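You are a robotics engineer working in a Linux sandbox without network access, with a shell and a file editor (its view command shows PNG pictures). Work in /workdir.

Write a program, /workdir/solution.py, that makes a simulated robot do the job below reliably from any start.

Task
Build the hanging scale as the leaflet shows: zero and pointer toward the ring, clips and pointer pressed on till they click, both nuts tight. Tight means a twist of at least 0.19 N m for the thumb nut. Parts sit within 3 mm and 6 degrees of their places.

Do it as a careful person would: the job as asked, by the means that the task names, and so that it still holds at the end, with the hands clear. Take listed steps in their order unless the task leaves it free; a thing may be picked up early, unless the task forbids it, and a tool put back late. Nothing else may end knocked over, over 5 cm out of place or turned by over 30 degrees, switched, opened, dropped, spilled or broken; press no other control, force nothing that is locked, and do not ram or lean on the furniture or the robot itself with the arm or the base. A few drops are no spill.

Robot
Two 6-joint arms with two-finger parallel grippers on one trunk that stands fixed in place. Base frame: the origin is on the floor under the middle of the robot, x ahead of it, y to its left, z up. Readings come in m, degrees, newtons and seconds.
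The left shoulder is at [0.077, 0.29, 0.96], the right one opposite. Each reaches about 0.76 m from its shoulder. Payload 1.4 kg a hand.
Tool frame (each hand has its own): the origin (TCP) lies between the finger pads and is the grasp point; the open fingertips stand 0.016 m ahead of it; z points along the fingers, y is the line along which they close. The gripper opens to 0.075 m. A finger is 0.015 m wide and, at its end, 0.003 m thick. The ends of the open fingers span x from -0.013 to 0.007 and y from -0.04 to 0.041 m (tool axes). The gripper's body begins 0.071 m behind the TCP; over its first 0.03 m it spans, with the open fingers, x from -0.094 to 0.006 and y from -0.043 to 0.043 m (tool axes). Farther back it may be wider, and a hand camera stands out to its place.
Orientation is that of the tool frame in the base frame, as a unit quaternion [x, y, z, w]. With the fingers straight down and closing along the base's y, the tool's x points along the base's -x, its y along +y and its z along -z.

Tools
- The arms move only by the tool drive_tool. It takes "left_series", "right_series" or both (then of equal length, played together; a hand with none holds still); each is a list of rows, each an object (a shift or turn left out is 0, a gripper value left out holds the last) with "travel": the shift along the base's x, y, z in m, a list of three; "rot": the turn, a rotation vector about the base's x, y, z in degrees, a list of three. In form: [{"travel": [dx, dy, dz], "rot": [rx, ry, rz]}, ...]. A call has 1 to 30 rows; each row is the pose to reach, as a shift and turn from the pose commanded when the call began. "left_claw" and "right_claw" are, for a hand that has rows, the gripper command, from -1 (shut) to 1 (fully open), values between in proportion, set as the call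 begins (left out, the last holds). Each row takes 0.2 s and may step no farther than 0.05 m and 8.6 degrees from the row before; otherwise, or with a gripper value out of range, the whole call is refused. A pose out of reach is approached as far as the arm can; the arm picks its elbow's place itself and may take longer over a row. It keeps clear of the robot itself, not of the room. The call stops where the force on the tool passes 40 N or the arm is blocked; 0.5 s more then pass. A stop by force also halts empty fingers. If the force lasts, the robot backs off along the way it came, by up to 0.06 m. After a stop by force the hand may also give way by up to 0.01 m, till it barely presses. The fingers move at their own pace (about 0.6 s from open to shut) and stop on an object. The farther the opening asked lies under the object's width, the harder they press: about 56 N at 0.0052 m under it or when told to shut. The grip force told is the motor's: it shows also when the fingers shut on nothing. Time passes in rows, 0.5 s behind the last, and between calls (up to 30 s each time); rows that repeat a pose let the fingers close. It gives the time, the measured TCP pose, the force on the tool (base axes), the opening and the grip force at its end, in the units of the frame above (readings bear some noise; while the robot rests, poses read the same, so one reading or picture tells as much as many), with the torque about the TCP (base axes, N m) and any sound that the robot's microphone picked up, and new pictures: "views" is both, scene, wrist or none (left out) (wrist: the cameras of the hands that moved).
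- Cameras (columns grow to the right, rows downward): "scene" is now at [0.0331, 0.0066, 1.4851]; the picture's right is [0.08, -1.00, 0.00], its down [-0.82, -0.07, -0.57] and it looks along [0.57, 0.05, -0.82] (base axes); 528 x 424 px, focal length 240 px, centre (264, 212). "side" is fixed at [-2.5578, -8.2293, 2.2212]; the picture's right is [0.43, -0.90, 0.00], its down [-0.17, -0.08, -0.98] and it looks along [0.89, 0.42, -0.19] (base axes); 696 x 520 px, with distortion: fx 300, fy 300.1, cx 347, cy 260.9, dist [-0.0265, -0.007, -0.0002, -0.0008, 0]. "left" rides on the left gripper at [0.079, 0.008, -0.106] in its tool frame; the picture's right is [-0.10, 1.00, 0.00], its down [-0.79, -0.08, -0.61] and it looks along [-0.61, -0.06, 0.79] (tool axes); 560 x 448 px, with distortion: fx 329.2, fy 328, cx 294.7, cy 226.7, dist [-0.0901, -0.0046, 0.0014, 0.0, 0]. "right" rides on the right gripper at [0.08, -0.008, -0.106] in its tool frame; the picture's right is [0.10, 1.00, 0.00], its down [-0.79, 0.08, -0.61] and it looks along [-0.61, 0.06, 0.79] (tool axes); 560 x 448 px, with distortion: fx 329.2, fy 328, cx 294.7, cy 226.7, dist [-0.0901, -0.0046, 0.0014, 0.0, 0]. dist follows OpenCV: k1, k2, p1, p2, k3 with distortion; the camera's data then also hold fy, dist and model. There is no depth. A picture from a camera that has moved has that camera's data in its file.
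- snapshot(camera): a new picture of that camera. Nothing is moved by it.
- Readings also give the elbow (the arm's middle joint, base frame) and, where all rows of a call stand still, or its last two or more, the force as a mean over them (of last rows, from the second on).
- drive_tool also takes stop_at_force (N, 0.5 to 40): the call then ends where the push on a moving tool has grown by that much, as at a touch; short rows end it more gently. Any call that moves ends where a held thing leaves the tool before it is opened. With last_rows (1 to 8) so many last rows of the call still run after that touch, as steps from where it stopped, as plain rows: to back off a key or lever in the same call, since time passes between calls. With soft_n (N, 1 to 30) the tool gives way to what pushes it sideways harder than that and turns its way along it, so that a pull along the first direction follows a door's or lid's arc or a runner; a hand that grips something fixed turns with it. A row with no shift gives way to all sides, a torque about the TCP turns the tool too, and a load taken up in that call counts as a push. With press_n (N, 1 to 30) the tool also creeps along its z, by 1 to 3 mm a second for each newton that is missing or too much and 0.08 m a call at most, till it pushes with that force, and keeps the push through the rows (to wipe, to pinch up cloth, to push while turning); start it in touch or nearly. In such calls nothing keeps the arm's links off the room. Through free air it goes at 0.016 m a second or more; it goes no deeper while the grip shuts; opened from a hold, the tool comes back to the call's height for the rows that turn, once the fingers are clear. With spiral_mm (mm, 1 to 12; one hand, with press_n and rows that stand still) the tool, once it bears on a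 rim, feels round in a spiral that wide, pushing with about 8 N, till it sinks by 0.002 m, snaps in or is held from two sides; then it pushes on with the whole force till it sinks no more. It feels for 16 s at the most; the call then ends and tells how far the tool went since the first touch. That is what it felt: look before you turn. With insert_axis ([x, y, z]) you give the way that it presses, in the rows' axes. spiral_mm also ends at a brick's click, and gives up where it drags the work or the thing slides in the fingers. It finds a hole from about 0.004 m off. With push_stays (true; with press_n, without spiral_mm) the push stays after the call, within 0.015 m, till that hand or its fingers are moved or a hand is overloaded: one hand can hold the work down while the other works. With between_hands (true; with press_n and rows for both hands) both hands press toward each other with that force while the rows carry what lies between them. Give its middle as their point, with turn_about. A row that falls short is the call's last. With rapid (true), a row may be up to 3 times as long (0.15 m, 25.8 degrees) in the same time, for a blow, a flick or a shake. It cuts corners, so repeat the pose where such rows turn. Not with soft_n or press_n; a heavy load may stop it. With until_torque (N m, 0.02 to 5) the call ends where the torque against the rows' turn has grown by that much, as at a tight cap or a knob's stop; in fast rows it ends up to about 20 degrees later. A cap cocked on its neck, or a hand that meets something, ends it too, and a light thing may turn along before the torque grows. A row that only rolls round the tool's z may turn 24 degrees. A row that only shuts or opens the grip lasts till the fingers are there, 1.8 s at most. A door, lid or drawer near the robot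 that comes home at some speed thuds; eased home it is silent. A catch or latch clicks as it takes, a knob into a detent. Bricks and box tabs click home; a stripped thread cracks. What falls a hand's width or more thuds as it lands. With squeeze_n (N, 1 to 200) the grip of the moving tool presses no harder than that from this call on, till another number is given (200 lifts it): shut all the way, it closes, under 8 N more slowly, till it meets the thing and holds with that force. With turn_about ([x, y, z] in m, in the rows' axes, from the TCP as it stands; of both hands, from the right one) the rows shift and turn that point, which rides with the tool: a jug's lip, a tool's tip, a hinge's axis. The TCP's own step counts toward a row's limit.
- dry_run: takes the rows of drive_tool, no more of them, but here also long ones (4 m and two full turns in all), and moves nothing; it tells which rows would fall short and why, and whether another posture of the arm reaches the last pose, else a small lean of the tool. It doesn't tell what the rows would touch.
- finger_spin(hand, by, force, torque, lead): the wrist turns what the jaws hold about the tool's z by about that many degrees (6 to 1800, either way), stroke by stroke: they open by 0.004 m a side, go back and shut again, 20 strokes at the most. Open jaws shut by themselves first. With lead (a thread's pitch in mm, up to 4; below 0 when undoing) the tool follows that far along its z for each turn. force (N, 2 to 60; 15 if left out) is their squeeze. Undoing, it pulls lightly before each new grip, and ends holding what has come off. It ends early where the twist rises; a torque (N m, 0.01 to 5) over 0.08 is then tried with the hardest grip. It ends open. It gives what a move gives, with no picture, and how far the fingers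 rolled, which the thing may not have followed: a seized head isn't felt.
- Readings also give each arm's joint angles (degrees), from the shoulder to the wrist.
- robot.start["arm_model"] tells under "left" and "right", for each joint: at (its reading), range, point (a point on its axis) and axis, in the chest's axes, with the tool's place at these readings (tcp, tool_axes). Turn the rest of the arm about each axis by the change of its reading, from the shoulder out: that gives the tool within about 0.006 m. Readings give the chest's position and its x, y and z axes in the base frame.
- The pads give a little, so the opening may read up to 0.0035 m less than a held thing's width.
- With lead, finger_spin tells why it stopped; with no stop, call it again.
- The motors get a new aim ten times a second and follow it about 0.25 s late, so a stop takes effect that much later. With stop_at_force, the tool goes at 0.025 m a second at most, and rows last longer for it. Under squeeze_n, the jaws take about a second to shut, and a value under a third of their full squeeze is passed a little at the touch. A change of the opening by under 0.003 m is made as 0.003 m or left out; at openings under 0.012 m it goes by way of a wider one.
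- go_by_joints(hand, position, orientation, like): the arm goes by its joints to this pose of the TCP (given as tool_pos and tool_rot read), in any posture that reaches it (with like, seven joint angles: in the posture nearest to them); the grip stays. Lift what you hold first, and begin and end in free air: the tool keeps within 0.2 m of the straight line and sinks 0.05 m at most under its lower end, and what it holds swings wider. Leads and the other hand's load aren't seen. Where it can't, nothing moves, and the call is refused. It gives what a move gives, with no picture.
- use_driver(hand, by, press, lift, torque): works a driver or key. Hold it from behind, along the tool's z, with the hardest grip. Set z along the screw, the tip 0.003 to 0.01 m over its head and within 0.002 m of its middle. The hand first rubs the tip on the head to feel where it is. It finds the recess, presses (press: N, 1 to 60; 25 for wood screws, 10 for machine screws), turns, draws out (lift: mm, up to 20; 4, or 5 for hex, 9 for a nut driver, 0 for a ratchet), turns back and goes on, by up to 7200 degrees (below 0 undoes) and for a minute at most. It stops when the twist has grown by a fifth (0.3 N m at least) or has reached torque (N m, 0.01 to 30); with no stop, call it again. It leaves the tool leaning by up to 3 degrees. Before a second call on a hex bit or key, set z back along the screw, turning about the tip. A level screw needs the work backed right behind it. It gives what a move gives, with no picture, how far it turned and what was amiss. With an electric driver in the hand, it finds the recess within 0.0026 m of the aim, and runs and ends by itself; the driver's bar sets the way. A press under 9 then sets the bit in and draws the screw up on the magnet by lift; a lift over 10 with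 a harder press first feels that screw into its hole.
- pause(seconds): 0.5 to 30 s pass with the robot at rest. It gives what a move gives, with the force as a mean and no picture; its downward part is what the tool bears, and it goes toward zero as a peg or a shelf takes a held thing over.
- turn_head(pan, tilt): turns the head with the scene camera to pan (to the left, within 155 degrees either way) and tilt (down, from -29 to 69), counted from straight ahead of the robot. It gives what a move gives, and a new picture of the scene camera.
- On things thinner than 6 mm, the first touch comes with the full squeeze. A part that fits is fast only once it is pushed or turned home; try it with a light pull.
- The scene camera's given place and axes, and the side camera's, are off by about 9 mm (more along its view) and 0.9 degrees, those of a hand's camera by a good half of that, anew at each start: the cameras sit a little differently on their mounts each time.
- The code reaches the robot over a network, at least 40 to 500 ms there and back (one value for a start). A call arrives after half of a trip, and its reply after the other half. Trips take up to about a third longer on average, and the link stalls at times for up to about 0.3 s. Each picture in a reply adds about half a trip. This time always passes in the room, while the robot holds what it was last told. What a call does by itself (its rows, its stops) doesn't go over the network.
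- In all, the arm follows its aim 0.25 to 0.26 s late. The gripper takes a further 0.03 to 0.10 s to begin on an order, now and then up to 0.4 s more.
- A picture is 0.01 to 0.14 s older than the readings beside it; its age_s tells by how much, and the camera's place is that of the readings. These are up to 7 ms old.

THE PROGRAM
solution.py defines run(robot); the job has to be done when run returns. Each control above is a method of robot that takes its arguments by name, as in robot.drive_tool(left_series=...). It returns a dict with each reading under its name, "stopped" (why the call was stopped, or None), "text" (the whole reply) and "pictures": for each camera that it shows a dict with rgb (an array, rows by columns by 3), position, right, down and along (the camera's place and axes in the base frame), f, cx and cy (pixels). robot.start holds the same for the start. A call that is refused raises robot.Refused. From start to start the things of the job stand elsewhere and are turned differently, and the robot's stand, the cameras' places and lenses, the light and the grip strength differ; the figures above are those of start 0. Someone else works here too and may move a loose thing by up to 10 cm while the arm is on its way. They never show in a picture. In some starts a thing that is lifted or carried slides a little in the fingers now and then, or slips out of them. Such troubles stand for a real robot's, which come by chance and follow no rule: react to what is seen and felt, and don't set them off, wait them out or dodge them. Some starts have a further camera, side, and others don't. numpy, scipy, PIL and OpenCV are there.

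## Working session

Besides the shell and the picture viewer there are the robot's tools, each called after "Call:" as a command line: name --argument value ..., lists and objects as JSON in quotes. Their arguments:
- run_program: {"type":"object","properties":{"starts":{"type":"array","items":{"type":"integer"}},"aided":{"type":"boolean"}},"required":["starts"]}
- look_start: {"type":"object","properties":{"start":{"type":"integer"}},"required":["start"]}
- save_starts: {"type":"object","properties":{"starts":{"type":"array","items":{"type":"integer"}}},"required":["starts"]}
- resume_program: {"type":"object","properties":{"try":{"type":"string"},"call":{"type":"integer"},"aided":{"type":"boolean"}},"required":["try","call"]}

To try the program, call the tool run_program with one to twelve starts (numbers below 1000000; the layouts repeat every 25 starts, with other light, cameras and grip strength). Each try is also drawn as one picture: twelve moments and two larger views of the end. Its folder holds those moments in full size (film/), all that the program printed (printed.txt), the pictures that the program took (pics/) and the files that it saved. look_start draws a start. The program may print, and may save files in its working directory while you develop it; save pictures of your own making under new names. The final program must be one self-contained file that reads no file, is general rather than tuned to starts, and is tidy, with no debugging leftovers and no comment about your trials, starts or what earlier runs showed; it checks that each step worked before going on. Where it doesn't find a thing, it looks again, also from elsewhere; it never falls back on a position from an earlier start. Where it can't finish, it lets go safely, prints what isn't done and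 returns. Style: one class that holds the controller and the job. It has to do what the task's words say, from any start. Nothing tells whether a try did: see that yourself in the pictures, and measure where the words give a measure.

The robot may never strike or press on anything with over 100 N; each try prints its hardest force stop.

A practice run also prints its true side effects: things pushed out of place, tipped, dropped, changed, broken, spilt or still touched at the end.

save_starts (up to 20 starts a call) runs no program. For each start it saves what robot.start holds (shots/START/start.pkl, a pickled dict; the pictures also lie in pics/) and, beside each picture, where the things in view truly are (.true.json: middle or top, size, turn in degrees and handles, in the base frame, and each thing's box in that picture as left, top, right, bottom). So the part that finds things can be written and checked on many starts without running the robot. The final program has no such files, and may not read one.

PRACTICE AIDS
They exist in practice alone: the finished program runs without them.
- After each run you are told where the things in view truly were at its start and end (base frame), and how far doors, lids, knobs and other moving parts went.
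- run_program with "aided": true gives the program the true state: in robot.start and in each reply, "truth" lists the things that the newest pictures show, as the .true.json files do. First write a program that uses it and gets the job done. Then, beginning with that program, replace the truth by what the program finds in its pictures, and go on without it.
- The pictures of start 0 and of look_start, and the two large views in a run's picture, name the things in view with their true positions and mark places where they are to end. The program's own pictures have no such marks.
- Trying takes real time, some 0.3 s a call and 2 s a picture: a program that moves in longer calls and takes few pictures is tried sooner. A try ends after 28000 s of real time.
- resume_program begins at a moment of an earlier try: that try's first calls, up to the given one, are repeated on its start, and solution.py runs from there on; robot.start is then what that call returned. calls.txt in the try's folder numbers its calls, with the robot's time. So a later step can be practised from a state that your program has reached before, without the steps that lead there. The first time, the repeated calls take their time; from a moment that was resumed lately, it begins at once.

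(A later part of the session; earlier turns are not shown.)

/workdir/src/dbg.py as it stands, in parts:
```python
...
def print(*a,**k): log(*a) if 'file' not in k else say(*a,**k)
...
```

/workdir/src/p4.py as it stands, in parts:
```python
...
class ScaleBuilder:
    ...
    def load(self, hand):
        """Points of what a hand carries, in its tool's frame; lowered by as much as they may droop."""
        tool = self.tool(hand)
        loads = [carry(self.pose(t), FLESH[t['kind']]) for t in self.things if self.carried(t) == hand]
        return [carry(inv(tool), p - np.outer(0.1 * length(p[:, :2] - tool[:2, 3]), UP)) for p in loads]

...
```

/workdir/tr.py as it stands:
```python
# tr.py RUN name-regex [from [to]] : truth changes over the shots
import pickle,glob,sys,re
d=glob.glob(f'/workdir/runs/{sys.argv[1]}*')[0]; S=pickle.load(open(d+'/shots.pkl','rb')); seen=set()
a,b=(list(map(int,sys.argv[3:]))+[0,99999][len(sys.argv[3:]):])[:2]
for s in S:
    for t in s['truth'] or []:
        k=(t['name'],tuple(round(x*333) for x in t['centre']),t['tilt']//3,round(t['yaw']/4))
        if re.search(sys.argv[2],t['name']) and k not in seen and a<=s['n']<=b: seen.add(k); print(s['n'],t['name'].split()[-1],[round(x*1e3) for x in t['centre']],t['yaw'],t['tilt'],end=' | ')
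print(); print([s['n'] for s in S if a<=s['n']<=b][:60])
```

```bash
cd /workdir && python lg.py 047_start109 "fit_part hook" | sed -e 's/F \[[^]]*\] w [0-9. ]*//g' -e 's/; the commanded pose is now the measured one//g' | cut -c1-700 | head -75
```

```text
== 047_start109

> fit_part hook bar 0 [call 138]
<route 7.8 right 189 tilt 37 from [689.3 -205.8 741.2] h-91.8 t0.1 to [498.2 -216.6 741.1] h0.0 t0.0 cpu 0.9
> take hook bar [call 138]; lower left 1.9 Fz 2.3; grip w 6.9;< take True
> put hook bar [call 150]; STOP 151 stopped in row 16 (right hand): the held thing left the tool; note 151 stopped in row 16 (right hand): the held thing left the tool
Trying again: the arm met something on its way, or lost its load.
> empty_hands [call 152]; call 153 {'stop_at_force': 25} r [525 -246.5 879.8] ; grip w 18.1
> seek hook bar [call 155]
add hook bar [543.2 -248.7 749.8] h-19.7 t1.2 #157
> seek_case [call 157]
> draw_back [call 159]
> fit_part hook bar 0 [call 159]
<route 2.8 right 98 tilt 8 from [546.8 -238.1 742.1] h-19.7 t1.2 to None cpu 0.0
> take hook bar [call 159]; lower left -1.4 Fz 1.3; grip w 6.1;< take True
> insert hook bar [call 171]; offset #192 [0.1 0.2 18 -0.4 -0.5 0.3] true [-0 -0 17.5 1 2 ]; call 193 {4} r [415 -34.1 763.6] ; offset #194 [0.5 -0.2 3 -0.5 -0.7 0.2] true [0.8 -0.5 1.5 1 1 ];< insert None; grip w 23.9
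RELEASE hook bar #197 est [0.3 0.8 0.6] true [0.8 -0.5 -0.5 1 0 ]
CHECKPOINT insert ('hook bar', 0) 197 t=386
> draw_back [call 197]
> fit_part hanger 0 [call 197]
<route 5.3 right 44 tilt 6 from [514.2 -414.5 742.8] h-17.4 t3.0 to None cpu 0.0
> take hanger [call 197]; lower left -1.0 Fz 2.1; grip w 17.2; grip w 21.2
> seek hanger [call 208]
add hanger [526.3 -377.7 750.8] h-17.1 t3.2 #210;< take False
<route 7.3 right 44 tilt 6 from [514.6 -414.5 742.9] h-17.1 t3.2 to None cpu 0.0
> take hanger [call 210]; lower left 0.2 Fz 1.3; grip w 17.0; grip w 21.0
> seek hanger [call 221]
add hanger [525.8 -377.8 750.2] h-17.2 t2.9 #223;< take False
<route 9.3 right 44 tilt 6 from [514.1 -414.6 742.8] h-17.2 t2.9 to None cpu 0.6
> take hanger [call 223]; lower left -1.0 Fz 1.4; grip w 17.0; grip w 21.0
> seek hanger [call 235]
add hanger [526.6 -377.4 750.9] h-17.1 t3.0 #237;< take False
<route 9.5 right 74 tilt 21 from [514.9 -414.2 742.8] h-17.1 t3.0 to None cpu 0.6
> take hanger [call 237]; lower left 0.9 Fz 2.4; grip w 9.0;< take True
> insert hanger [call 248]; offset #273 [-1 -0.1 17.2 1.3 0.3 0.4] true [-0.7 -0.2 16 1 2 ]; call 277 {4} r [382.2 41.6 764.4] ; offset #278 [-1.2 0.5 2.5 0.6 0.3 0.1] true [-0.3 0.7 0 1 0 ];< insert None; grip w 17.0
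RELEASE hanger #281 est [1 0.4 -0.1] true [0.7 0.6 0 0 0 ]
CHECKPOINT insert ('hanger', 0) 281 t=493
> draw_back [call 281]
> fit_part spring 0 [call 281]
<route inf left 0 tilt 38 from [720 -8.4 741.5] h20.3 t0.6 to None cpu 0.0
<route 1.5 right 44 tilt 0 from [376.3 -226.2 741.3] h-0.4 t0.2 to None cpu 0.0
> take spring [call 281]; lower left -2.3 Fz 8.2; grip w 12.0; STOP 291 stopped in row 2 (right hand): the held thing left the tool; note 291 stopped in row 2 (right hand): the held thing left the tool
Trying again: the hand met something, or lost its load.
> empty_hands [call 291]; call 292 {'stop_at_force': 25} r [376.4 -226.2 808.4] ; grip w 13.0
> seek spring [call 294]
add spring [358.8 -236.2 747.3] h6.2 t0.3 #301
> seek_case [call 301]
> draw_back [call 303]
> fit_part spring 0 [call 303]
<route inf left 0 tilt 38 from [720 -8.4 741.5] h20.3 t0.6 to None cpu 0.0
<route 1.5 right 31 tilt 0 from [358.8 -236.2 741.4] h6.2 t0.3 to None cpu 0.0
> take spring [call 303]; lower left -2.8 Fz 3.1; grip w 12.0; lower left 1.2 Fz 2.3; grip w 23.9
> seek spring [call 316]
add spring [360.7 -237.1 747.7] h6.4 t0.3 #323;< take False
<route 1.5 right 44 tilt 0 from [360.7 -237.1 741.4] h6.4 t0.3 to None cpu 0.0
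> take spring [call 323]; lower left -1.8 Fz 1.8; grip w 12.0;< take True
> insert spring [call 333]; offset #356 [1.2 1 13 0 -0.1 -0.3] true [1.6 -0.9 12.5 -85.6 90 ]; call 360 {4} r [355.1 -33.4 773.5] ; offset #361 [0.2 -2 5.9 -15.3 0.6 -1.2] true [0.6 -1.5 10.5 89.4 90 ]
Trying again: the spring has slipped.
> empty_hands [call 366]; call 367 {'stop_at_force': 25} r [354.1 -33.6 807.2] 
> put spring [call 367]; lower left -2.3 Fz 6.3; grip w 29.8
> seek_case [call 375]
> draw_back [call 377]
> fit_part spring 0 [call 377]
<route inf left 0 tilt 38 from [720 -8.4 741.5] h20.3 t0.6 to None cpu 0.0
<route 2.6 right 5 tilt 0 from [379.8 -224.7 741.2] h-0.6 t0.0 to None cpu 0.0
> take spring [call 377]; lower left -3.7 Fz 5.7; grip w 12.0;< take True
> insert spring [call 388]; offset #413 [1 1.2 12.5 0.3 -0.2 0.2] true [0.3 -0.1 15.5 23.4 90 ]; call 417 {4} r [365.7 -52.5 773 ] ; offset #418 [1 0.7 12.7 0.4 -0.5 -0 ] true [0.3 -0.1 15.5 0.4 90 ]; offset #421 [-6.1 -6.9 10.6 -1.8 0.7 0.4] true [-4.6 -7.7 14.5 58.4 89 ]
Trying again: the case has moved.
> empty_hands [call 425]; call 426 {'stop_at_force': 25} r [366.5 -49.6 804.9] 
> put spring [call 426]; lower left -3.1 Fz 1.0; grip w 29.8
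> seek_case [call 434]
> draw_back [call 437]
> fit_part spring 0 [call 437]
<route inf left 0 tilt 38 from [720 -8.4 741.5] h20.3 t0.6 to None cpu 0.0
<route 2.6 right 70 tilt 1 from [378.6 -226 741.5] h-0.3 t0.6 to None cpu 0.0
```

```bash
cd /workdir && python tr.py 047_start109 "spring|case|hook|hanger" 330 450 | cut -c1-2500; python lg.py 047_start109 "insert spring" "Trying again: the spring has" -a -v | sed -e 's/F \[[^]]*\] w [0-9. ]*//g' | cut -c1-130 | head -40
```

```text
333 hanger [345, 66, 752] 30.0 0 | 333 bar [421, -67, 752] 30.0 0 | 333 spring [716, -7, 746] -160.0 0 | 333 spring [365, -227, 774] -6.0 90 | 333 case [391, -15, 773] 30.0 0 | 335 spring [361, -28, 820] -61.0 90 | 338 spring [360, -30, 816] -70.0 90 | 341 hanger [345, 66, 752] 29.0 0 | 341 spring [362, -29, 766] -32.0 91 | 345 spring [362, -28, 764] -45.0 91 | 348 hanger [342, 65, 752] 31.0 0 | 348 spring [360, -30, 764] -44.0 92 | 352 hanger [340, 63, 752] 31.0 0 | 352 spring [359, -32, 766] -42.0 92 | 352 case [388, -16, 773] 31.0 0 | 356 spring [359, -31, 765] -55.0 90 | 361 hanger [335, 61, 752] 33.0 0 | 361 bar [419, -68, 752] 33.0 0 | 361 spring [357, -34, 763] -58.0 90 | 361 case [385, -17, 773] 33.0 0 | 366 hanger [334, 60, 752] 33.0 0 | 366 bar [418, -68, 752] 34.0 0 | 366 spring [353, -35, 767] 127.0 89 | 369 spring [379, -224, 776] -83.0 91 | 375 spring [380, -224, 747] 109.0 90 | 388 spring [379, -223, 773] -109.0 90 | 390 spring [361, -37, 820] 159.0 90 | 394 spring [355, -34, 818] 160.0 89 | 397 spring [356, -34, 768] -148.0 89 | 401 spring [356, -34, 768] -152.0 90 | 405 spring [356, -33, 767] -151.0 89 | 409 spring [356, -33, 767] 75.0 90 | 413 spring [356, -33, 768] 56.0 90 | 418 spring [356, -33, 768] 33.0 90 | 421 spring [356, -42, 767] -89.0 89 | 425 spring [357, -32, 770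] -137.0 89 | 428 spring [379, -228, 771] -21.0 91 | 434 spring [380, -227, 747] -90.0 90 | 448 spring [380, -227, 776] -154.0 90 | 450 spring [358, -35, 821] -175.0 90 | 
[333, 335, 338, 341, 345, 348, 352, 356, 361, 366, 369, 375, 377, 380, 383, 388, 390, 394, 397, 401, 405, 409, 413, 418, 421, 425, 428, 434, 437, 439, 442, 448, 450]
== 047_start109

> insert spring [call 333]
 see #335 r spring 0.41 72 [-0.3 -0.3 -2.3 -2.9 -0.4 0.3]*
 see #335 r case 0.71 1006 [-0.2 -0.1 0.3 0.3 0.4 0.1]
 offset #335 [1.2 1.3 68.5 -0.5 -0.5 -0.2] true [0.9 1.2 67.5 89.4 90 ]
 see #338 r spring 0.41 74 [0.3 0.2 -1.3 0.4 0.1 -0.1]*
 see #338 r case 0.73 1018 [-0.1 1.2 -0.2 0.1 -0.2 0.1]
 offset #338 [-1.3 -0 65.1 -0.5 0 -0.1] true [-1 0 63.5 80.4 90 ]
 see #341 r spring 0.46 66 [0.8 -2.1 -4.5 -11.9 -6.6 0.8]*
 see #341 r case 0.6 913 [-1.1 -0.1 -1 0 0.1 -0.1]
 offset #341 [2.3 -0.4 14.9 -0.1 -0.8 -0.1] true [1.3 -0.1 13.5 -61.6 91 ]
 see #345 r spring 0.46 63 [1.2 -2.9 -3.5 -14 -7.5 1 ]*
 see #345 r case 0.61 917 [-1.7 -0.1 0.6 -0.2 0.2 0.2]
 offset #345 [2.2 0.6 11.7 -0 -1.1 -0 ] true [2.6 0.2 11.5 -74.6 91 ]
 see #348 r spring 0.5 70 [0.6 -2.2 -4 -13.6 -6.8 0.6]*
 see #348 r case 0.6 899 [-1.8 -0.4 0.4 -0 -0 0.9]
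 offset #348 [1.2 0.6 12.5 0 -1.2 -0.6] true [0.8 -1 11.5 -73.6 92 ]
 see #352 r spring 0.51 73 [2.2 -3.1 -3.9 -13.7 -7.3 0.1]*
 see #352 r case 0.6 897 [-0.4 -1 0 0.1 0 0.6]
 offset #352 [0.5 0.9 13.8 0 -1.3 -1 ] true [0.3 -1.3 13.5 -72.6 92 ]
 see #356 r spring 0.48 68 [1.7 -2.8 -4.3 -13.4 -8 0.1]*
 see #356 r case 0.62 921 [-0.1 -0.9 -0.4 -0.1 0.1 0.3]
 offset #356 [1.2 1 13 0 -0.1 -0.3] true [1.6 -0.9 12.5 -85.6 90 ]
 call 360 {4} r [355.1 -33.4 773.5] 
 see #361 r spring 0.52 75 [0.8 -2.5 -5.1 -13.2 -7.9 0.4]*
 see #361 r case 0.6 939 [-2 -1.4 -0.9 -0.1 0 1.3]
 offset #361 [0.2 -2 5.9 -15.3 0.6 -1.2] true [0.6 -1.5 10.5 89.4 90 ]
 see #366 r spring 0.42 74 [-1.1 2.5 1.4 7.6 5.4 -0.8]*
Trying again: the spring has slipped.
```

```bash
cd /workdir && python ov.py 047_start109 3 520 356:spring:190 361:spring:190 366:spring:190 413:spring:190 421:spring:190 425:spring:190
```

```text
(no output)
```

View /workdir/v/a.png

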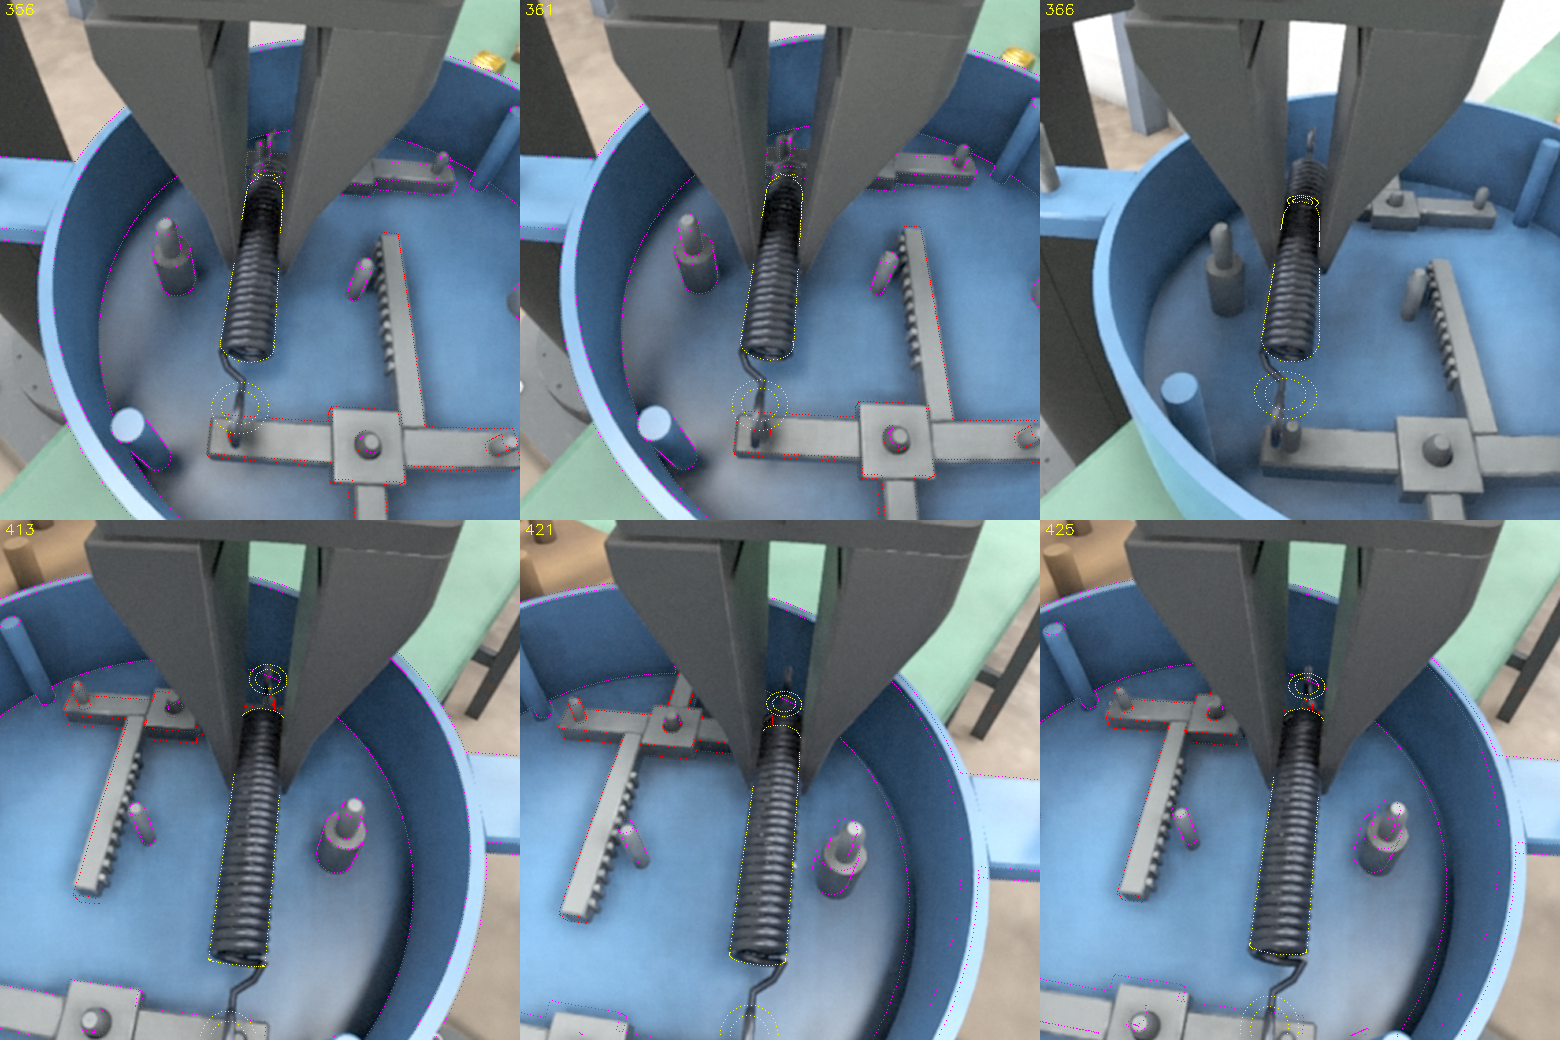

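```bash
cd /workdir; python tr.py 047_start109 "spring" 281 335 | cut -c1-900; python lg.py 047_start112 "fit_part clip" | sed -e 's/F \[[^]]*\] w [0-9. ]*//g' -e 's/; the commanded pose is now the measured one//g' | cut -c1-500 | head -50; python tr.py 047_start112 "clip|board" | cut -c1-900
```

```text
281 spring [716, -7, 746] -160.0 0 | 281 spring [378, -226, 746] 180.0 0 | 296 spring [363, -227, 747] 6.0 90 | 313 spring [362, -227, 776] 12.0 90 | 318 spring [365, -227, 747] -52.0 90 | 333 spring [365, -227, 774] -6.0 90 | 335 spring [361, -28, 820] -61.0 90 | 
[281, 283, 286, 296, 299, 301, 303, 305, 308, 313, 318, 321, 323, 325, 328, 333, 335]
== 047_start112

> fit_part clip 0 [call 488]
<route 4.0 left 22 tilt 15 from [611.9 218.4 739.7] h-165.0 t0.0 to None cpu 0.0
<route 0.1 left 24 tilt 0 from [432.6 457.8 739.7] h180.0 t0.0 to None cpu 0.0
> take clip [call 488]; lower left 4.6 Fz 13.5; grip w 26.4
> seek clip [call 499]
add clip [431.9 461.8 746 ] h-0.0 t0.0 #501;< take False
<route 2.1 left 24 tilt 0 from [431.9 461.8 739.7] h165.0 t0.0 to None cpu 0.0
> take clip [call 501]; lower left 4.6 Fz 13.9; grip w 26.4
> seek clip [call 511]
add clip [432.1 461.6 746.4] h0.0 t0.0 #513;< take False
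<route 3.8 left 69 tilt 22 from [432.1 461.6 739.7] h-180.0 t0.0 to None cpu 0.0
> take clip [call 513]; lower left 6.3 Fz 8.6; grip w 26.0
> seek clip [call 523]
add clip [431.9 461.5 746.3] h0.0 t0.1 #525;< take False
<route 4.1 left 24 tilt 0 from [431.9 461.5 739.7] h165.0 t0.0 to None cpu 0.0
> take clip [call 525]; lower left 4.9 Fz 13.0; grip w 26.0
> seek clip [call 535]
add clip [432.1 461.8 746 ] h-0.0 t0.0 #537;< take False
<route 5.0 left 75 tilt 23 from [432.1 461.8 739.7] h180.0 t0.0 to [366.2 -83.7 739.7] h75.0 t0.0 cpu 1.2
> take clip [call 537]; lower left 4.3 Fz 13.2; grip w 26.0
> seek clip [call 547]
add clip [431.9 461.2 745.9] h-0.0 t0.0 #549;< take False
<route 5.8 left 69 tilt 22 from [431.9 461.2 739.7] h180.0 t0.0 to None cpu 0.0
> take clip [call 549]; lower left 6.0 Fz 10.8; grip w 25.6
> seek clip [call 558]
add clip [432.3 461.9 746.3] h0.0 t0.1 #560;< take False
<route 6.1 left 24 tilt 0 from [432.3 461.9 739.7] h165.0 t0.0 to None cpu 0.0
> take clip [call 560]; lower left 4.8 Fz 14.6; grip w 26.4
> seek clip [call 570]
add clip [432.1 461.5 746 ] h-0.0 t0.0 #572;< take False
<route 7.0 left 75 tilt 23 from [432.1 461.5 739.7] h180.0 t0.0 to [366.2 -83.7 739.7] h75.0 t0.0 cpu 1.0
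> take clip [call 572]; lower left 4.1 Fz 12.2; grip w 26.0
> seek clip [call 583]
add clip [431.6 461.5 746.2] h0.0 t0.1 #585;< take False
<route 7.8 left 69 tilt 23 from [431.6 461.5 739.7] h-180.0 t0.0 to None cpu 1.0
> take clip [call 585]; lower left 6.6 Fz 7.8; grip w 26.4
> seek clip [call 595]
add clip [432.6 462.1 746.6] h-0.0 t0.1 #597;< take False
<route 8.1 left 24 tilt 0 from [432.6 462.1 739.7] h165.0 t0.0 to None cpu 1.1
> take clip [call 597]; lower left 4.8 Fz 12.3; grip w 26.4
> seek clip [call 606]
add clip [431.9 461.7 746.3] h0.0 t0.1 #608;< take False
<route 9.0 left 75 tilt 23 from [431.9 461.7 739.7] h-180.0 t0.0 to [366.2 -83.7 739.7] h75.0 t0.0 cpu 1.1
> take clip [call 608]; lower left 4.3 Fz 11.7; grip w 26.4
> seek clip [call 617]
add clip [431.9 461.3 746 ] h-0.0 t0.0 #619;< take False
<route 9.1 left 78 tilt 45 from [431.9 461.3 739.7] h15.0 t0.0 to [366.2 -83.7 739.7] h90.0 t0.0 cpu 1.1
> take clip [call 619];< take False
2 clip [431, 459, 754] -130.0 0 | 2 clip [609, 218, 746] 130.0 0 | 
[2, 4, 6, 8, 10, 12, 14, 16, 18, 20, 23, 25, 27, 29, 31, 33, 35, 38, 41, 43, 46, 49, 52, 54, 56, 59, 61, 64, 67, 70, 72, 75, 78, 81, 88, 91, 97, 100, 103, 110, 112, 118, 121, 124, 127, 130, 132, 135, 140, 142, 151, 153, 156, 158, 161, 163, 165, 167, 170, 176]
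```

```bash
cd /workdir && cat src/p6.py
```

```text
    # ------------------------------------------------------------ planning

    def room(self, kind, tools, H, spare):
        """The cost of the gripper's nearness to things, for tool poses (rows) of each grasp (columns); nan: not asked for."""
        cost, widths = np.full(tools.shape[:2], np.inf), self.grasps[kind]['width']
        tight, loose = cv2.dilate(H, disc(1)), cv2.dilate(H, disc(4))
        for width in np.unique(widths):
            points, asked = gripper_points(max(width + spare, 13 * MM)), np.isfinite(tools[..., 0, 0]) & (widths == width)
            asked[asked] = clearance(tight, tools[asked], points) > 0
            margin = clearance(loose, tools[asked], points - np.outer(points[:, 2] < -0.03, (0, 0, -0.006)))
            cost[asked] = 1.5 * (margin < 0)
        return cost

    def handling(self, kind, poses, H):
        """The cost of taking or leaving a part in these poses, by pose, hand and grasp."""
        tools = poses[:, None] @ self.grasps[kind]['tool']
        cost = np.stack([np.maximum(self.strain(hand, tools), self.strain(hand, raised(tools, 0.02))) for hand in HANDS], 1)
        cost += (np.maximum(slant(tools, GAZE) - 55, 0)[:, None] / 20) ** 2 + self.grasps[kind]['cost'] / 2
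        tools[np.isinf(cost).all(1) | (tools[..., 2, 2] > -0.5)] = np.nan
        cost += (np.abs(poses[:, None, None, 1, 3]) - 0.45).clip(0) / 0.1
        cost += 4 * ~self.top[square(np.nan_to_num(tools[:, None, :, :2, 3]))] * (kind != 'case')
        return cost + self.room(kind, tools, H, SPARE)[:, None]

    def seat_room(self, kind, seat):
        """The cost, apart from the arms, of each grasp for fitting a part; by its alike poses in the case."""
        place, before = frame((0.5, 0, 0)), ORDER[:[k for k, _ in ORDER].index(kind) + (kind in ('spring', 'clip', 'nut'))]
        H = height_map([(SHAPES['case'], place)] + [(SHAPES[k], place @ SEATS[k][i]) for k, i in before if (k, i) != (kind, seat)], 0)
        poses = alike(kind, SEATS[kind][seat])
        tools = poses[:, None] @ self.grasps[kind]['tool']
        tilt = slant(tools, UP)
        glancing = np.maximum(slant(tools, GAZE) - (62 if kind == 'cover' else 37), 0)
        cost = (glancing / 8) ** 2 + (tilt / (15 if kind in CLICKING else 25)) ** 2 + self.grasps[kind]['cost'] / 2
        tools[tilt > 40] = np.nan
        return poses, cost + self.room(kind, place @ tools, H, 6 * MM)

    def seating(self, kind, seat, cases):
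        """The cost of fitting a part, by the case's pose, the part's alike pose, hand and grasp."""
        if (kind, seat) not in self.seats:
            self.seats[kind, seat] = self.seat_room(kind, seat)
        poses, fixed = self.seats[kind, seat]
        i, g = np.nonzero(np.isfinite(fixed))
        tools, cost = cases[:, None] @ (poses[i] @ self.grasps[kind]['tool'][g]), np.full((len(cases), len(poses), 2, fixed.shape[1]), np.inf, np.float32)
        for k, hand in enumerate(HANDS):
            cost[:, i, k, g] = fixed[i, g] + 3.5 * self.strain(hand, raised(tools, 0.025))
        return cost

    def spinning(self, index, cases):
        """The cost of turning a nut on its stud, by the case's pose, hand, length of stroke and first pose."""
        strain = np.stack([self.strain(hand, cases[:, None] @ SEATS['nut'][index] @ SPINS) for hand in HANDS], 1)
        return np.stack([np.mean([np.roll(strain, -k, 2) for k in range(n + 1)], 0) + 16 / n - 1 for n in STROKES], 2)

    def resting(self, thing):
        """A thing's pose, raised if it was seen lower than the bench. A round part is laid exactly on what is under it."""
        kind, T = thing['kind'], thing['T']
        if kind not in ROUND:
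            return raised(T, max(0, self.bench - carry(T, POINTS[kind])[:, 2].min()))
        axis, centre = unit(T[:3, 2] * ((0, 0, 1) if abs(T[2, 2]) > 0.7 else (1, 1, 0))), middle(kind, T)
        T = frame(centre) @ twist(np.r_[0, 0, 0, np.cross(T[:3, 2], axis)]) @ frame(-centre) @ T
        floor = np.median(self.ground()[cells(footprint(kind, T))])
        sunk = floor - carry(T, POINTS[kind])[:, 2].min()
        return raised(T, sunk) if -7 * MM < sunk < 12 * MM else thing['T']

    def inward(self):
        """For each square of the chart, how far it lies from the bench's edge."""
        return cv2.distanceTransform(np.uint8(self.top), cv2.DIST_L2, 3) * 4 * CELL

    def reaches(self, xy):
        return np.array([length(xy - self.root[hand][:2]) for hand in HANDS])

    def free_places(self, kind, rest, H):
        """Poses in which a part can be put down on the bench with room around it: some for each hand, some for both."""
        wide, inward = kind in HANDLES, self.inward()
        bare = np.uint8((self.bare | wide & (inward < 0.02)) & (H[cells(CHART)] < self.bench + MM))
        room = cv2.distanceTransform(bare, cv2.DIST_L2, 3) * 4 * CELL
        grid = CHART[::2, ::4][(inward[::2, ::4] > (0.055 if wide else 0.045)) & (self.reaches(CHART[::2, ::4]).min(0) < 0.58)]
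        i, j = square(grid[:, None] + footprint(kind, rest))
        free = (room[i, j].min(1) > 0.014) & (wide | (inward[i, j].min(1) > 0.02))
        merit, picked = np.minimum(room[i, j].min(1), 0.05) - 0.3 * (np.abs(grid[:, 1]) - 0.45).clip(0), np.zeros((0, 2))
        for most, reach in zip((4, 9, 14), (self.reaches(grid).max(0), *self.reaches(grid))):
            for xy in grid[free][np.argsort((0.3 * np.abs(reach - 0.39) - merit)[free])]:
                if len(picked) < most and (length(picked - xy) > 0.055).all():
                    picked = np.vstack([picked, xy])
        return frame(np.c_[picked, np.full(len(picked), self.bench)]) @ rest

    def stopovers(self, kind, H):
        """Poses on the bench where a part can change hands or grasps: each as its alike poses, and their handling costs."""
        H, stops = cv2.dilate(np.maximum(H, height_map([(SITE, self.site)] + self.kept, 0)), disc(2)), []
        for rest in rests(kind, 30):
            poses = np.array([alike(kind, T) for T in self.free_places(kind, rest, H)])
            if len(poses):
                cost = self.handling(kind, poses.reshape(-1, 4, 4), H)
                stops += zip(poses, np.float32(cost).reshape(*poses.shape[:2], *cost.shape[1:]))
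        return stops

    def route(self, thing, final, direct=True, without=()):
        """The first move of the best way to the final costs (by hand and grasp): its cost, hand, grasp, and the part's
        pose before and after; the last is None if the move is the final one."""
        kind, H = thing['kind'], self.terrain([thing, *without])
        poses = alike(kind, self.resting(thing))
        first, via, straight = self.handling(kind, poses, H) + thing['misses'], final + np.inf, final + (0 if direct else np.inf)
        if kind != 'case' and (first + straight).min() > first.min() + final.min() + STOPOVER:
            stops = self.stopovers(kind, H)
            through = np.array([cost.min(0) for _, cost in stops]).reshape(-1, *final.shape)
            for _ in range(3 if kind in ROUND else 2):
                rest = (through + np.minimum(final, via)).min((1, 2)) + STOPOVER
                via = (through + rest[:, None, None]).min(0, initial=np.inf)
        total = first + np.minimum(straight, via)
        i, hand, grasp = np.unravel_index(total.argmin(), total.shape)
        goal = None
        if via[hand, grasp] < straight[hand, grasp]:
            goals, costs = stops[(through[:, hand, grasp] + rest).argmin()]
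            goal = goals[costs[:, hand, grasp].argmin()]
        return total.min(), HANDS[hand], grasp, poses[i], goal

    def in_the_way(self, thing, spots):
        """Whether a loose part lies too near to the scale, for each of some poses of the case."""
        x, y = np.abs((inv(spots) @ np.pad(footprint(thing['kind'], thing['T']), ((0, 0), (0, 2)), constant_values=1).T)[:, :2]).swapaxes(0, 1)
        return ((np.hypot(x, y) < 0.108) | (x < 0.03) & (y < 0.152) | (y < 0.032) & (x < 0.138)).any(1)

    def work_spot(self, steps):
        """The pose of the case on the bench that suits these steps best."""
        loose = self.loose()
        H = self.terrain(loose + [self.case])
        grid = CHART[::2, ::4][self.inward()[::2, ::4] > 0.06]
        grid = grid[(self.reaches(grid).min(0) < 0.52) & (self.reaches(grid).max(0) < 0.7)]
        grid = grid[self.level() | (length(grid - self.case['T'][:2, 3]) > 0.19)]
        spots = (frame(np.c_[grid, np.full(len(grid), self.bench)])[:, None] @ turn('z', np.arange(0, 360, 15))).reshape(-1, 4, 4)
        shape = np.vstack([POINTS['case']] + [carry(SEATS[kind][0], POINTS[kind]) for kind in ('hook bar', 'hanger')])
        spots = spots[clearance(cv2.dilate(H, disc(7)), spots, shape[length(shape[:, :2]) > 0.084] + 0.5 * MM * UP) > 0]
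        cost = (0.085 - self.inward()[square(spots[:, :2, 3])]).clip(0) / 0.012
        cost += CLEARING * sum(self.in_the_way(thing, spots) for thing in loose)
        for kind, seat in steps:
            takes = [self.handling(kind, alike(kind, self.resting(t)), H).min(0) for t in loose if t['kind'] == kind]
            take = takes[seat % len(takes)]
            take = np.minimum(take - min(take.min(), 99), STOPOVER + 2)
            for n in range(0, len(spots), 100):
                some = spots[n:n + 100]
                cost[n:n + 100] += np.minimum((self.seating(kind, seat, some) + take).min((1, 2, 3)), 99)
                if kind == 'nut':
                    stud = (some @ SEATS[kind][seat])[:, :2, 3]
                    overhang = cv2.distanceTransform(np.uint8(~self.top), cv2.DIST_L2, 3)[square(stud)] * 4 * CELL
                    cost[n:n + 100] += np.minimum(self.spinning(seat, some).min((1, 2, 3)), 30) + overhang / 0.02
        best = np.argsort(cost)[:400]
        cost = cost[best] + (self.handling('case', self.resting(self.case)[None], H) + self.handling('case', spots[best], H)).min((1, 2))
        if not np.isfinite(cost.min(initial=np.inf)):
            raise RuntimeError('there is no place to work at')
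        return spots[best[cost.argmin()]]

    def drags(self, thing):
        """Ways to draw a part along under a fingertip: hand, the tool's first and last pose, the part's pose after, cost."""
        kind, T = thing['kind'], self.resting(thing)
        H, own = cv2.dilate(self.terrain([thing]), disc(3)), height_map([(SHAPES[kind], T)], self.bench)
        wide, points = cv2.dilate(H, disc(5)), gripper_points(0)
        wide += np.where(wide > self.bench + MM, 8 * MM, 2 * MM)
        tips, body, margin = points[points[:, 2] > 0.011], points[points[:, 2] < -0.053], 0.03 if kind in ROUND else 0.05

        def risk(tools):
            return np.where(clearance(H, tools, points) > 0, 4.0 * (clearance(wide, tools, body) < 0), np.inf)

        def crowded(pose):
            return (H[cells(footprint(kind, pose))] > carry(T, POINTS[kind])[:, 2].min() + 3 * MM).mean()

        handles = carry(T, np.unique([p[:3] for p in PINCHES[kind] + HANDLES.get(kind, [])], axis=0) * MM)
        handles[:, 2] = cv2.dilate(own, disc(3))[cells(handles[:, :2])]
        for hand in HANDS:
            for handle in handles[length(handles - self.root[hand]) < 0.8]:
                way = np.degrees(np.arctan2(*(handle - self.root[hand])[1::-1]))
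                tools = turn('z', way) @ PRODS
                lows = tips @ np.swapaxes(tools[:, :3, :3], 1, 2)
                low = lows[..., 2] < lows[..., 2].min(1, keepdims=True) + MM
                tools[:, :3, 3] = handle - (lows * low[..., None]).sum(1) / low.sum(1)[:, None]
                cost = self.strain(hand, tools) + (slant(tools, UP) / 45) ** 2 + 5 * sum(length(p - handle) < 0.025 for p in thing['drawn'])
                tools, cost = tools[np.isfinite(cost)], cost[np.isfinite(cost)]
                near = np.where(clearance(own, tools, points) > -1.5 * MM, risk(tools), np.inf)
                order = np.argsort(cost + near)[:min(np.isfinite(near).sum(), 12)]
                tools, cost, near = tools[order], cost[order], near[order]
                for angle in np.radians(way + 180 + np.arange(-90, 91, 22.5)) if len(tools) else ():
                    step, after, at, worst = 0.015 * np.array([np.cos(angle), np.sin(angle), 0]), T, handle, near
                    for n in range(1, 11):
                        after, at, ends = trailed(kind, after, at, step), at + step, frame(n * step) @ tools
                        worst = np.where(np.isfinite(self.strain(hand, ends)), np.maximum(worst, risk(ends)), np.inf)
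                        if np.isinf(worst).all() or crowded(after) > crowded(T) * (n < 3) or not self.on_bench(middle(kind, after), margin):
                            break
                        if n % 2 == 0 and not crowded(after):
                            k = (cost + worst).argmin()
                            yield hand, tools[k], ends[k], after, cost[k] + worst[k] + 0.1 * n

    def remoteness(self, H):
        """For each square of the chart, how far a part has to be drawn from there, round obstacles, to be in easy reach."""
        steps = np.where(cv2.dilate(H[cells(CHART)], disc(6)) > self.bench + 3 * MM, 4, 1) * 4 * CELL
        far = np.where(self.reaches(CHART).min(0) < 0.56, 0, 9.0)
        for _ in range(80):
            far = np.minimum(far, np.minimum(cv2.erode(far, disc(1)) + steps, cv2.erode(far, np.ones((3, 3))) + 1.4 * steps))
        return far
```

```bash
cd /workdir && grep "^add" runs/047_start112/log.txt | head -24 | cut -c1-100; python ov.py 047_start112 3 520 490 501 619 2>&1 | tail -3; python - <<'EOF'
import pickle
S=pickle.load(open('/workdir/runs/047_start112/shots.pkl','rb'))
print([s['n'] for s in S if 485<s['n']<505]); print({t['name'] for s in S for t in s['truth'] or []})
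EOF
```

```text
add case [559.8  65.  790.2] h90.0 t0.0 #6
add board [443.5 314.8 748.6] h89.2 t4.6 #54
add pinion [472.3 245.  782.7] h-0.0 t0.9 #56
add cover [727.2 403.1 751.5] h22.6 t0.6 #56
add dial [ 709.2 -409.2  743.9] h1.4 t0.8 #56
add hook bar [ 707.3 -212.2  747.1] h37.3 t0.3 #56
add hanger [ 412.2 -277.9  749. ] h-88.9 t2.5 #59
add bridge [462.9 365.6 758.6] h84.4 t3.2 #59
add spring [434.5  85.9 746.5] h56.9 t2.8 #59
add spring [446.9 -82.6 744.7] h121.5 t3.1 #59
add pointer [ 423.  -147.8  745.3] h-95.2 t0.9 #61
add nut [373.8 296.9 752. ] h-173.3 t88.3 #64
add nut [404.4  -7.2 752.7] h106.4 t88.2 #67
add clip [611.9 218.4 745.8] h0.0 t0.2 #70
add clip [432.6 457.8 745.5] h-0.0 t0.2 #75
add pinion [471.9 246.  782.7] h-0.4 t1.0 #121
add spring [446.5 -82.  743. ] h122.8 t3.3 #124
add pointer [ 424.  -148.2  745.5] h-95.3 t1.0 #127
add nut [373.8 297.  752. ] h-173.9 t89.2 #130
add clip [431.9 461.8 746. ] h-0.0 t0.0 #501
add clip [432.1 461.6 746.4] h0.0 t0.0 #513
add clip [431.9 461.5 746.3] h0.0 t0.1 #525
add clip [432.1 461.8 746. ] h-0.0 t0.0 #537
add clip [431.9 461.2 745.9] h-0.0 t0.0 #549
    d=glob.glob(f'/workdir/runs/{run}*')[0]; S=pickle.load(open(d+'/shots.pkl','rb')); m=[x for x in S if x['n']==n][0]
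                                                                                         ~~~~~~~~~~~~~~~~~~~~~~~~~~~^^^
IndexError: list index out of range
[488, 491, 494, 501, 503]
{'glazed cover', 'leaflet', 'scale dial', 'scale pointer', 'masking tape', 'coil spring', 'scale case', 'ring hanger', 'brass pinion', 'bearing bridge', 'push clip', 'thumb nut', 'hook bar'}
```

```bash
cd /workdir && cat src/p5.py
```

```text
    # ------------------------------------------------------------ searching the bench

    def on_bench(self, point, margin):
        inward = cv2.pointPolygonTest(self.edge, (float(point[0]), float(point[1])), True)
        return inward > margin and not self.tall[cells(point[:2])]

    def chart(self, view):
        """Notes what a view shows of the bench: its top, its edge, the leaflet on it, and what has been in sight."""
        p = carry(inv(self.camera(view)), np.c_[CHART.reshape(-1, 2), np.full(CHART[..., 0].size, self.bench)])
        shown = inside(view, p) & (length(p) < (0.65 if view['hand'] else 2))
        if self.scenery(view):
            shown[shown] = ~np.isin(cast(self.scenery(view), unit(p[shown]))[2], [MATERIALS.index('hand'), MATERIALS.index('blue')])
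        shown, uv = cv2.erode(shown.reshape(CHART.shape[:2]).astype(np.uint8), disc(1)), project(view, p).reshape(CHART.shape)
        for material, count in self.counts.items():
            count += shown * sample(coloured(view, material).astype(np.float32), uv)
        self.unseen &= ~((shown > 0) & (length(p) < 0.5).reshape(shown.shape))
        green, brown, pale = self.counts.values()
        top = cv2.morphologyEx(np.uint8(green > 0.5 + 2 * (brown + pale)), cv2.MORPH_OPEN, disc(2))
        if top.any():
            self.edge = cv2.convexHull(np.float32(CHART[top > 0]))
            self.top = cv2.fillConvexPoly(0 * top, cv2.convexHull(cv2.findNonZero(top)), 1) > 0
        tall, white = 0 * top, cv2.morphologyEx(np.uint8(self.top & (pale > 0.5 + green)), cv2.MORPH_CLOSE, disc(2))
        for patch in cv2.findContours(cv2.morphologyEx(white, cv2.MORPH_OPEN, disc(4)), cv2.RETR_EXTERNAL, cv2.CHAIN_APPROX_SIMPLE)[0]:
            if cv2.contourArea(cv2.convexHull(patch)) * (4 * CELL) ** 2 > 0.03:
                cv2.fillConvexPoly(tall, cv2.convexHull(patch), 1)
        self.tall = cv2.resize(tall, MAP_SIZE[::-1], interpolation=cv2.INTER_NEAREST) > 0

    def signs(self, view, material, without):
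        """+1 where a view shows a material, -1 where it doesn't, 0 where the fingers or known things of that colour are."""
        mask = coloured(view, material)
        signs, scene = np.where(mask, 1, -1).astype(np.float32), self.scenery(view, without)
        if scene:
            pixels = sparse_pixels(view)
            _, _, met, body = cast(scene, rays_at(view, pixels))
            like = [MATERIALS.index(m) for m in ([*GREYS, 'glass'] if material in GREYS else [material]) + ['hand']]
            known = (np.isin(met, like) & (body >= 0)).reshape(pixels.shape[:2]).astype(np.uint8)
            signs[cv2.resize(cv2.dilate(known, disc(1)), mask.shape[::-1], interpolation=cv2.INTER_NEAREST) > 0] = 0
        return signs

    def inland(self, view):
        """For each pixel, how far from the bench's edge it looks; 0 beyond that, where the floor may pass for a dull part."""
        C, pixels = self.camera(view), sparse_pixels(view)
        rays = rays_at(view, pixels) @ C[:3, :3].T
        points = C[:3, 3] + rays * (self.bench - C[2, 3]) / np.minimum(rays[:, 2:], -0.01)
        return cv2.resize(self.inward()[square(points)].reshape(pixels.shape[:2]), view['rgb'].shape[1::-1])

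    def spot(self, view, kind, ground, without=()):
        """Likely parts of a kind in a view, best first: a score and possible poses. ground: the heights they may lie on."""
        material = MATERIALS[SHAPES[kind][0]['material']]
        signs, depth = self.signs(view, material, without), self.inland(view) if material in DULL else 1
        signs *= depth > 0
        blobs = cv2.morphologyEx(np.uint8((signs > 0) & (depth > 0.012)), cv2.MORPH_OPEN, disc(1))
        _, _, boxes, centres = cv2.connectedComponentsWithStats(blobs)
        C, poses, found = self.camera(view), rests(kind, 15 if kind in ROUND else 90 if kind == 'dial' else 7.5), []
        to_camera, feet = inv(C), FLESH[kind] if kind == 'bridge' else (POINTS[kind] + MIDDLE[kind]) / 2

        def laid(i, pixel, floor):
            ray = C[:3, :3] @ rays_at(view, pixel)[0]
            point = C[:3, 3] + ray * (floor + middle(kind, poses[i])[2] - C[2, 3]) / min(ray[2], -0.05)
            return frame((*point[:2], floor)) @ poses[i]

        def support(i, pixel, floor):
            for _ in range(2):
                floor = np.percentile(ground[cells(carry(laid(i, pixel, floor), feet)[:, :2])], 95 if kind == 'bridge' else 70)
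            return floor

        for (x, y, w, h, area), centre in zip(boxes[1:], centres[1:]):
            if area < 30:
                continue
            hollow = kind == 'cover'  # a ring's match overshoots while its distance is wrong, so it gets shorter steps
            centre = np.array([x + w / 2, y + h / 2]) if hollow else centre
            floor = support(0, centre, self.bench)
            place = middle(kind, laid(0, centre, floor))
            if view['hand'] and length(place - C[:3, 3]) > 0.6 or not self.on_bench(place, -0.012) or self.reaches(place[:2]).min() > 0.88:
                continue
            if not 0.4 < area / max((stencil(view, kind, to_camera @ laid(0, centre, floor))[0] > 0).sum(), 1) < 4:
                continue
            tried, size = [(0, centre, i) for i in range(len(poses))], max(w, h)
            for part, keep in [(5, 24), (8, 12), (8, 12), (12, 8), (20, 4)] if hollow else [(3, 12 if size > 100 else 6), (8, 4), (20, 4)]:
                matches = [match(view, signs, kind, to_camera @ laid(i, pixel, floor), size // part + 4) for _, pixel, i in tried]
                tried = [(score, at + 0.45 * hollow * (pixel - at), i) for (score, at), (_, pixel, i) in zip(matches, tried)]
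                tried.sort(key=lambda t: -t[0])
                tried = [t for n, t in enumerate(tried) if n < keep or kind in ROUND and t[2] < 2]
            if tried[0][0] > 0.4:
                near = [t for t in tried if t[0] > tried[0][0] - 0.2] if kind in ROUND else tried[:1]
                found.append((tried[0][0], [laid(i, pixel, support(i, pixel, floor)) for _, pixel, i in near]))
        return sorted(found, key=lambda f: -f[0])

    def ground(self, without=()):
        """The heights of what loose parts may lie on."""
        return self.terrain(self.loose() + [self.case] * (self.site is None) + list(without), 0)

    def confirm(self, view, thing, poses, ground):
        """The best fit of a part that lies about in one of these poses, flat on the bench or on something else."""
        kind, fits = thing['kind'], []
        for T in poses:
            heights = ground[cells(carry(T, MIDDLE[kind] + 1.3 * (POINTS[kind] - MIDDLE[kind]))[:, :2])]
            fits.append(self.see(view, thing, (4, 2, 1.5, 5) if np.ptp(heights) < MM else (5, 5, 12, 8), 6, T))
        found = max(fits, key=lambda found: found['count'] * (2 - 1 / max(found['share'], 0.1)) + 5 * (found['T'][2, 2] > 0.9))
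        return found if found['headed'] or kind not in HEADINGS else dict(found, share=0)

    def detect(self, kind, view):
        """Adds the missing parts of a kind that a view shows clearly. Gives the places that are worth a closer look."""
        ground, hints = self.ground(), []
        for score, poses in self.spot(view, kind, ground):
            place = middle(kind, poses[0])
            near = length(place - self.camera(view)[:3, 3]) < close_range(kind) + (0.06 if kind in ROUND else 0.1)
            if score > 0.62 and near and len(self.all(kind)) < KIT[kind] and not self.known(kind, place, 0.014):
                found = self.confirm(view, dict(kind=kind), poses, ground)
                if found['share'] > 0.5 and score + found['share'] > 1.4:
                    self.add(kind, found['T'])
            hints.append((score, place))
        return hints

    def known(self, kind, point, radius):
        return any(length(point - middle(kind, self.pose(t))) < radius for t in self.all(kind))

    def glance(self, point, distance):
        """A view of a point on the bench by the nearer hand, from a new side; None if it is out of sight."""
        hand = min(HANDS, key=lambda hand: length(point - self.root[hand]))
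        before = [view for view in self.views if length(view.get('target', 9) - point) < 0.05]
        view = self.look_at(hand, point, distance, before, 5)
        self.unseen &= length(CHART - point[:2]) > 0.04
        if view:
            self.views.append(dict(view, target=point))
            self.chart(self.views[-1])
            return self.views[-1]

    def blind_spot(self):
        """The middle of the largest patch of the bench in reach that hasn't been in sight, and how large it is (0 to 1)."""
        reach = np.min([length(CHART - self.root[hand][:2]) for hand in HANDS], 0) < 0.77
        blind = self.unseen & self.top & reach & ~self.tall[cells(CHART)]
        amount = cv2.GaussianBlur(np.float32(blind), (0, 0), 11) * cv2.erode(np.uint8(blind), disc(1))
        return np.r_[CHART.reshape(-1, 2)[amount.argmax()], self.bench], amount.max()

    def find(self, kind):
        """Looks about till all parts of a kind are known: first where something like them showed, then where nothing has."""
        views, hints, tried, rounds = list(self.views), [], [], 0
        while len(self.all(kind)) < KIT[kind]:
            hints = [(score, p) for score, p in hints if not self.known(kind, p, 0.03)
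                     and sum(length(p - q) < 0.03 for q in tried) < 1 + (score > 0.7) + rounds]
            (score, hint), (point, amount) = max(hints, key=lambda h: h[0], default=(0, None)), self.blind_spot()
            if score > 0.8 or not views and hints and (score > 0.55 or amount < 0.1):
                views.append(self.glance(hint, close_range(kind)))
                tried.append(hint)
            elif not views and amount > 0.01:
                views.append(self.glance(point, 0.27))
            elif not views and rounds < 2:
                rounds, self.unseen[:] = rounds + 1, True
                if self.site is not None:
                    self.seek_case()
            elif not views:
                raise RuntimeError(f'no {kind} found')
            view = views.pop() if views else None
            hints += self.detect(kind, view) if view else []

    def find_case(self):
        """Finds the case in its cradle roughly, with the head's camera or else with a hand's."""
        ground = np.full(MAP_SIZE, self.bench + CRADLE)
        for pan, tilt, y in ((0, 50, None), (0, 42, None), (0, 0, 0.1), (0, 0, -0.1), (25, 48, None), (-25, 48, None), (0, 0, 0.3)):
            if y is None:
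                self.call('turn_head', pan=pan, tilt=tilt)
                view = self.look(None)
                self.chart(view)
            else:
                view = self.glance(np.array([0.58, y, self.bench]), 0.38)
            found = self.spot(view, 'case', ground) if view else []
            if found and found[0][0] > 0.6:
                self.add('case', found[0][1][0])
                self.add('cradle', None)['seat'] = frame(-CRADLE * UP)
                return
        raise RuntimeError('no case found')

    def measure_arm(self, hand, count):
        """Looks at the case from several postures of an arm and calibrates by them."""
        views = []
        for distance in (0.3, 0.22, 0.34, 0.25) * 3:
            view = self.look_at(hand, carry(self.case['T'], (0, 0, 0.03)), distance, views, 4)
            if view is None:
                continue
            views.append(view)
            found = self.see(view, self.case, (8, 8, 2, 2), 25)
            for spin in (0, 7, -7, 0) if sum(s['hand'] == hand for s in self.sightings) < 2 else ():
                again = self.see(view, self.case, (25, 25, 6, 8), 60, found['T'] @ turn('z', spin))
                found = max(found, again, key=lambda found: found['share'])
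            if found['share'] > 0.55 and found['count'] > 200:
                self.note_case(view, found)
                self.calibrate()
                count -= 1
            if count == 0:
                break
        return views

    def face_case(self, views):
        """Tells the ring's side of the case from the hook's by its two pins, which stand at unlike distances."""
        votes = np.zeros(2)
        for view in views:
            seen = self.see(view, self.case, (3, 3, 1, 1), 6)['seen']
            for k, T in enumerate(seen @ turn('z', [0, 180])):
                rest = [(SHAPES['case'][:4] + SHAPES['case'][6:], T)] + self.scenery(view, [self.case])
                votes[k] += fit(view, SHAPES['case'][4:6], T, doubt(T, 0.3, 0.3, 0.1, 0.1), rest, (2,), spacing=1.0)['count']
        if votes[1] > votes[0]:
            self.marks[-1]['place'][2] += np.pi
            for sighting in self.sightings:
                sighting['seen'] = sighting['seen'] @ turn('z', 180)
            self.calibrate()
        return votes

    def note_bare(self):
        """Notes where nothing but the job's things is on the bench."""
        ours = cv2.dilate(np.uint8(self.terrain()[cells(CHART)] > self.bench + MM), disc(4))
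        self.bare = cv2.morphologyEx(ours | (self.counts['bench'] > 0.5) | ~self.top, cv2.MORPH_CLOSE, disc(2)) > 0

    def survey(self):
        """Measures the cameras and the arms, and finds every part."""
        for hand in HANDS:
            for lift in (0, 0.03, -0.03, 0.06):
                self.park(hand, lift)
                if self.find_fingers(self.look(hand)):
                    break
            else:
                raise RuntimeError(f'the {hand} fingers were not made out')
        self.find_case()
        self.mark_case(CRADLE)
        for hand in HANDS:
            self.views += self.measure_arm(hand, 7)
        if min(sum(s['hand'] == hand for s in self.sightings) for hand in HANDS) < 3:
            raise RuntimeError('the case was not made out')
        self.face_case(self.views)
        self.home = self.case['T']
        self.all('cradle')[0].update(T=raised(self.home, -CRADLE), seat=None)
        for view in self.views:
            self.chart(view)
        while self.blind_spot()[1] > 0.45:
            self.glance(self.blind_spot()[0], 0.36)
        for kind in KIT:
            self.find(kind)
            if kind == 'pinion':
                board = self.all('board')[0]
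                board['T'] = board['T'] @ turn('z', 180 * ((inv(board['T']) @ self.all(kind)[0]['T'])[0, 3] < 0))
        self.views = []
        self.note_bare()
```

```bash
cd /workdir && python ov.py 047_start112 3 520 54 75:- 488:- 491 494 501 2>&1 | tail -3; grep "see #5[46]" runs/047_start112/log.txt | head; for r in runs/047*; do grep "^add board" $r/log.txt; done
```

```text
  see #542 l clip 0.77 46 [ 0.3 -1.3 -0.   0.   0.   0. ]
  see #562 l clip 0.82 42 [-0.2  1.3  0.  -0.   0.  -0. ]
  see #565 l clip 0.67 37 [-0.2 -0.3  0.  -0.  -0.  -0. ]
add board [493.7 287.5 750.3] h90.1 t5.5 #56
add board [441.1 353.5 748.8] h89.7 t0.3 #52
add board [439.4 304.3 748. ] h89.5 t1.0 #55
add board [440.3 389.2 749. ] h89.9 t0.4 #56
add board [442.2 253.4 749.6] h89.7 t0.4 #56
add board [443.5 314.8 748.6] h89.2 t4.6 #54
add board [488.6 404.9 750.1] h89.5 t1.6 #47
add board [545.  303.6 749.2] h89.6 t0.7 #50
```

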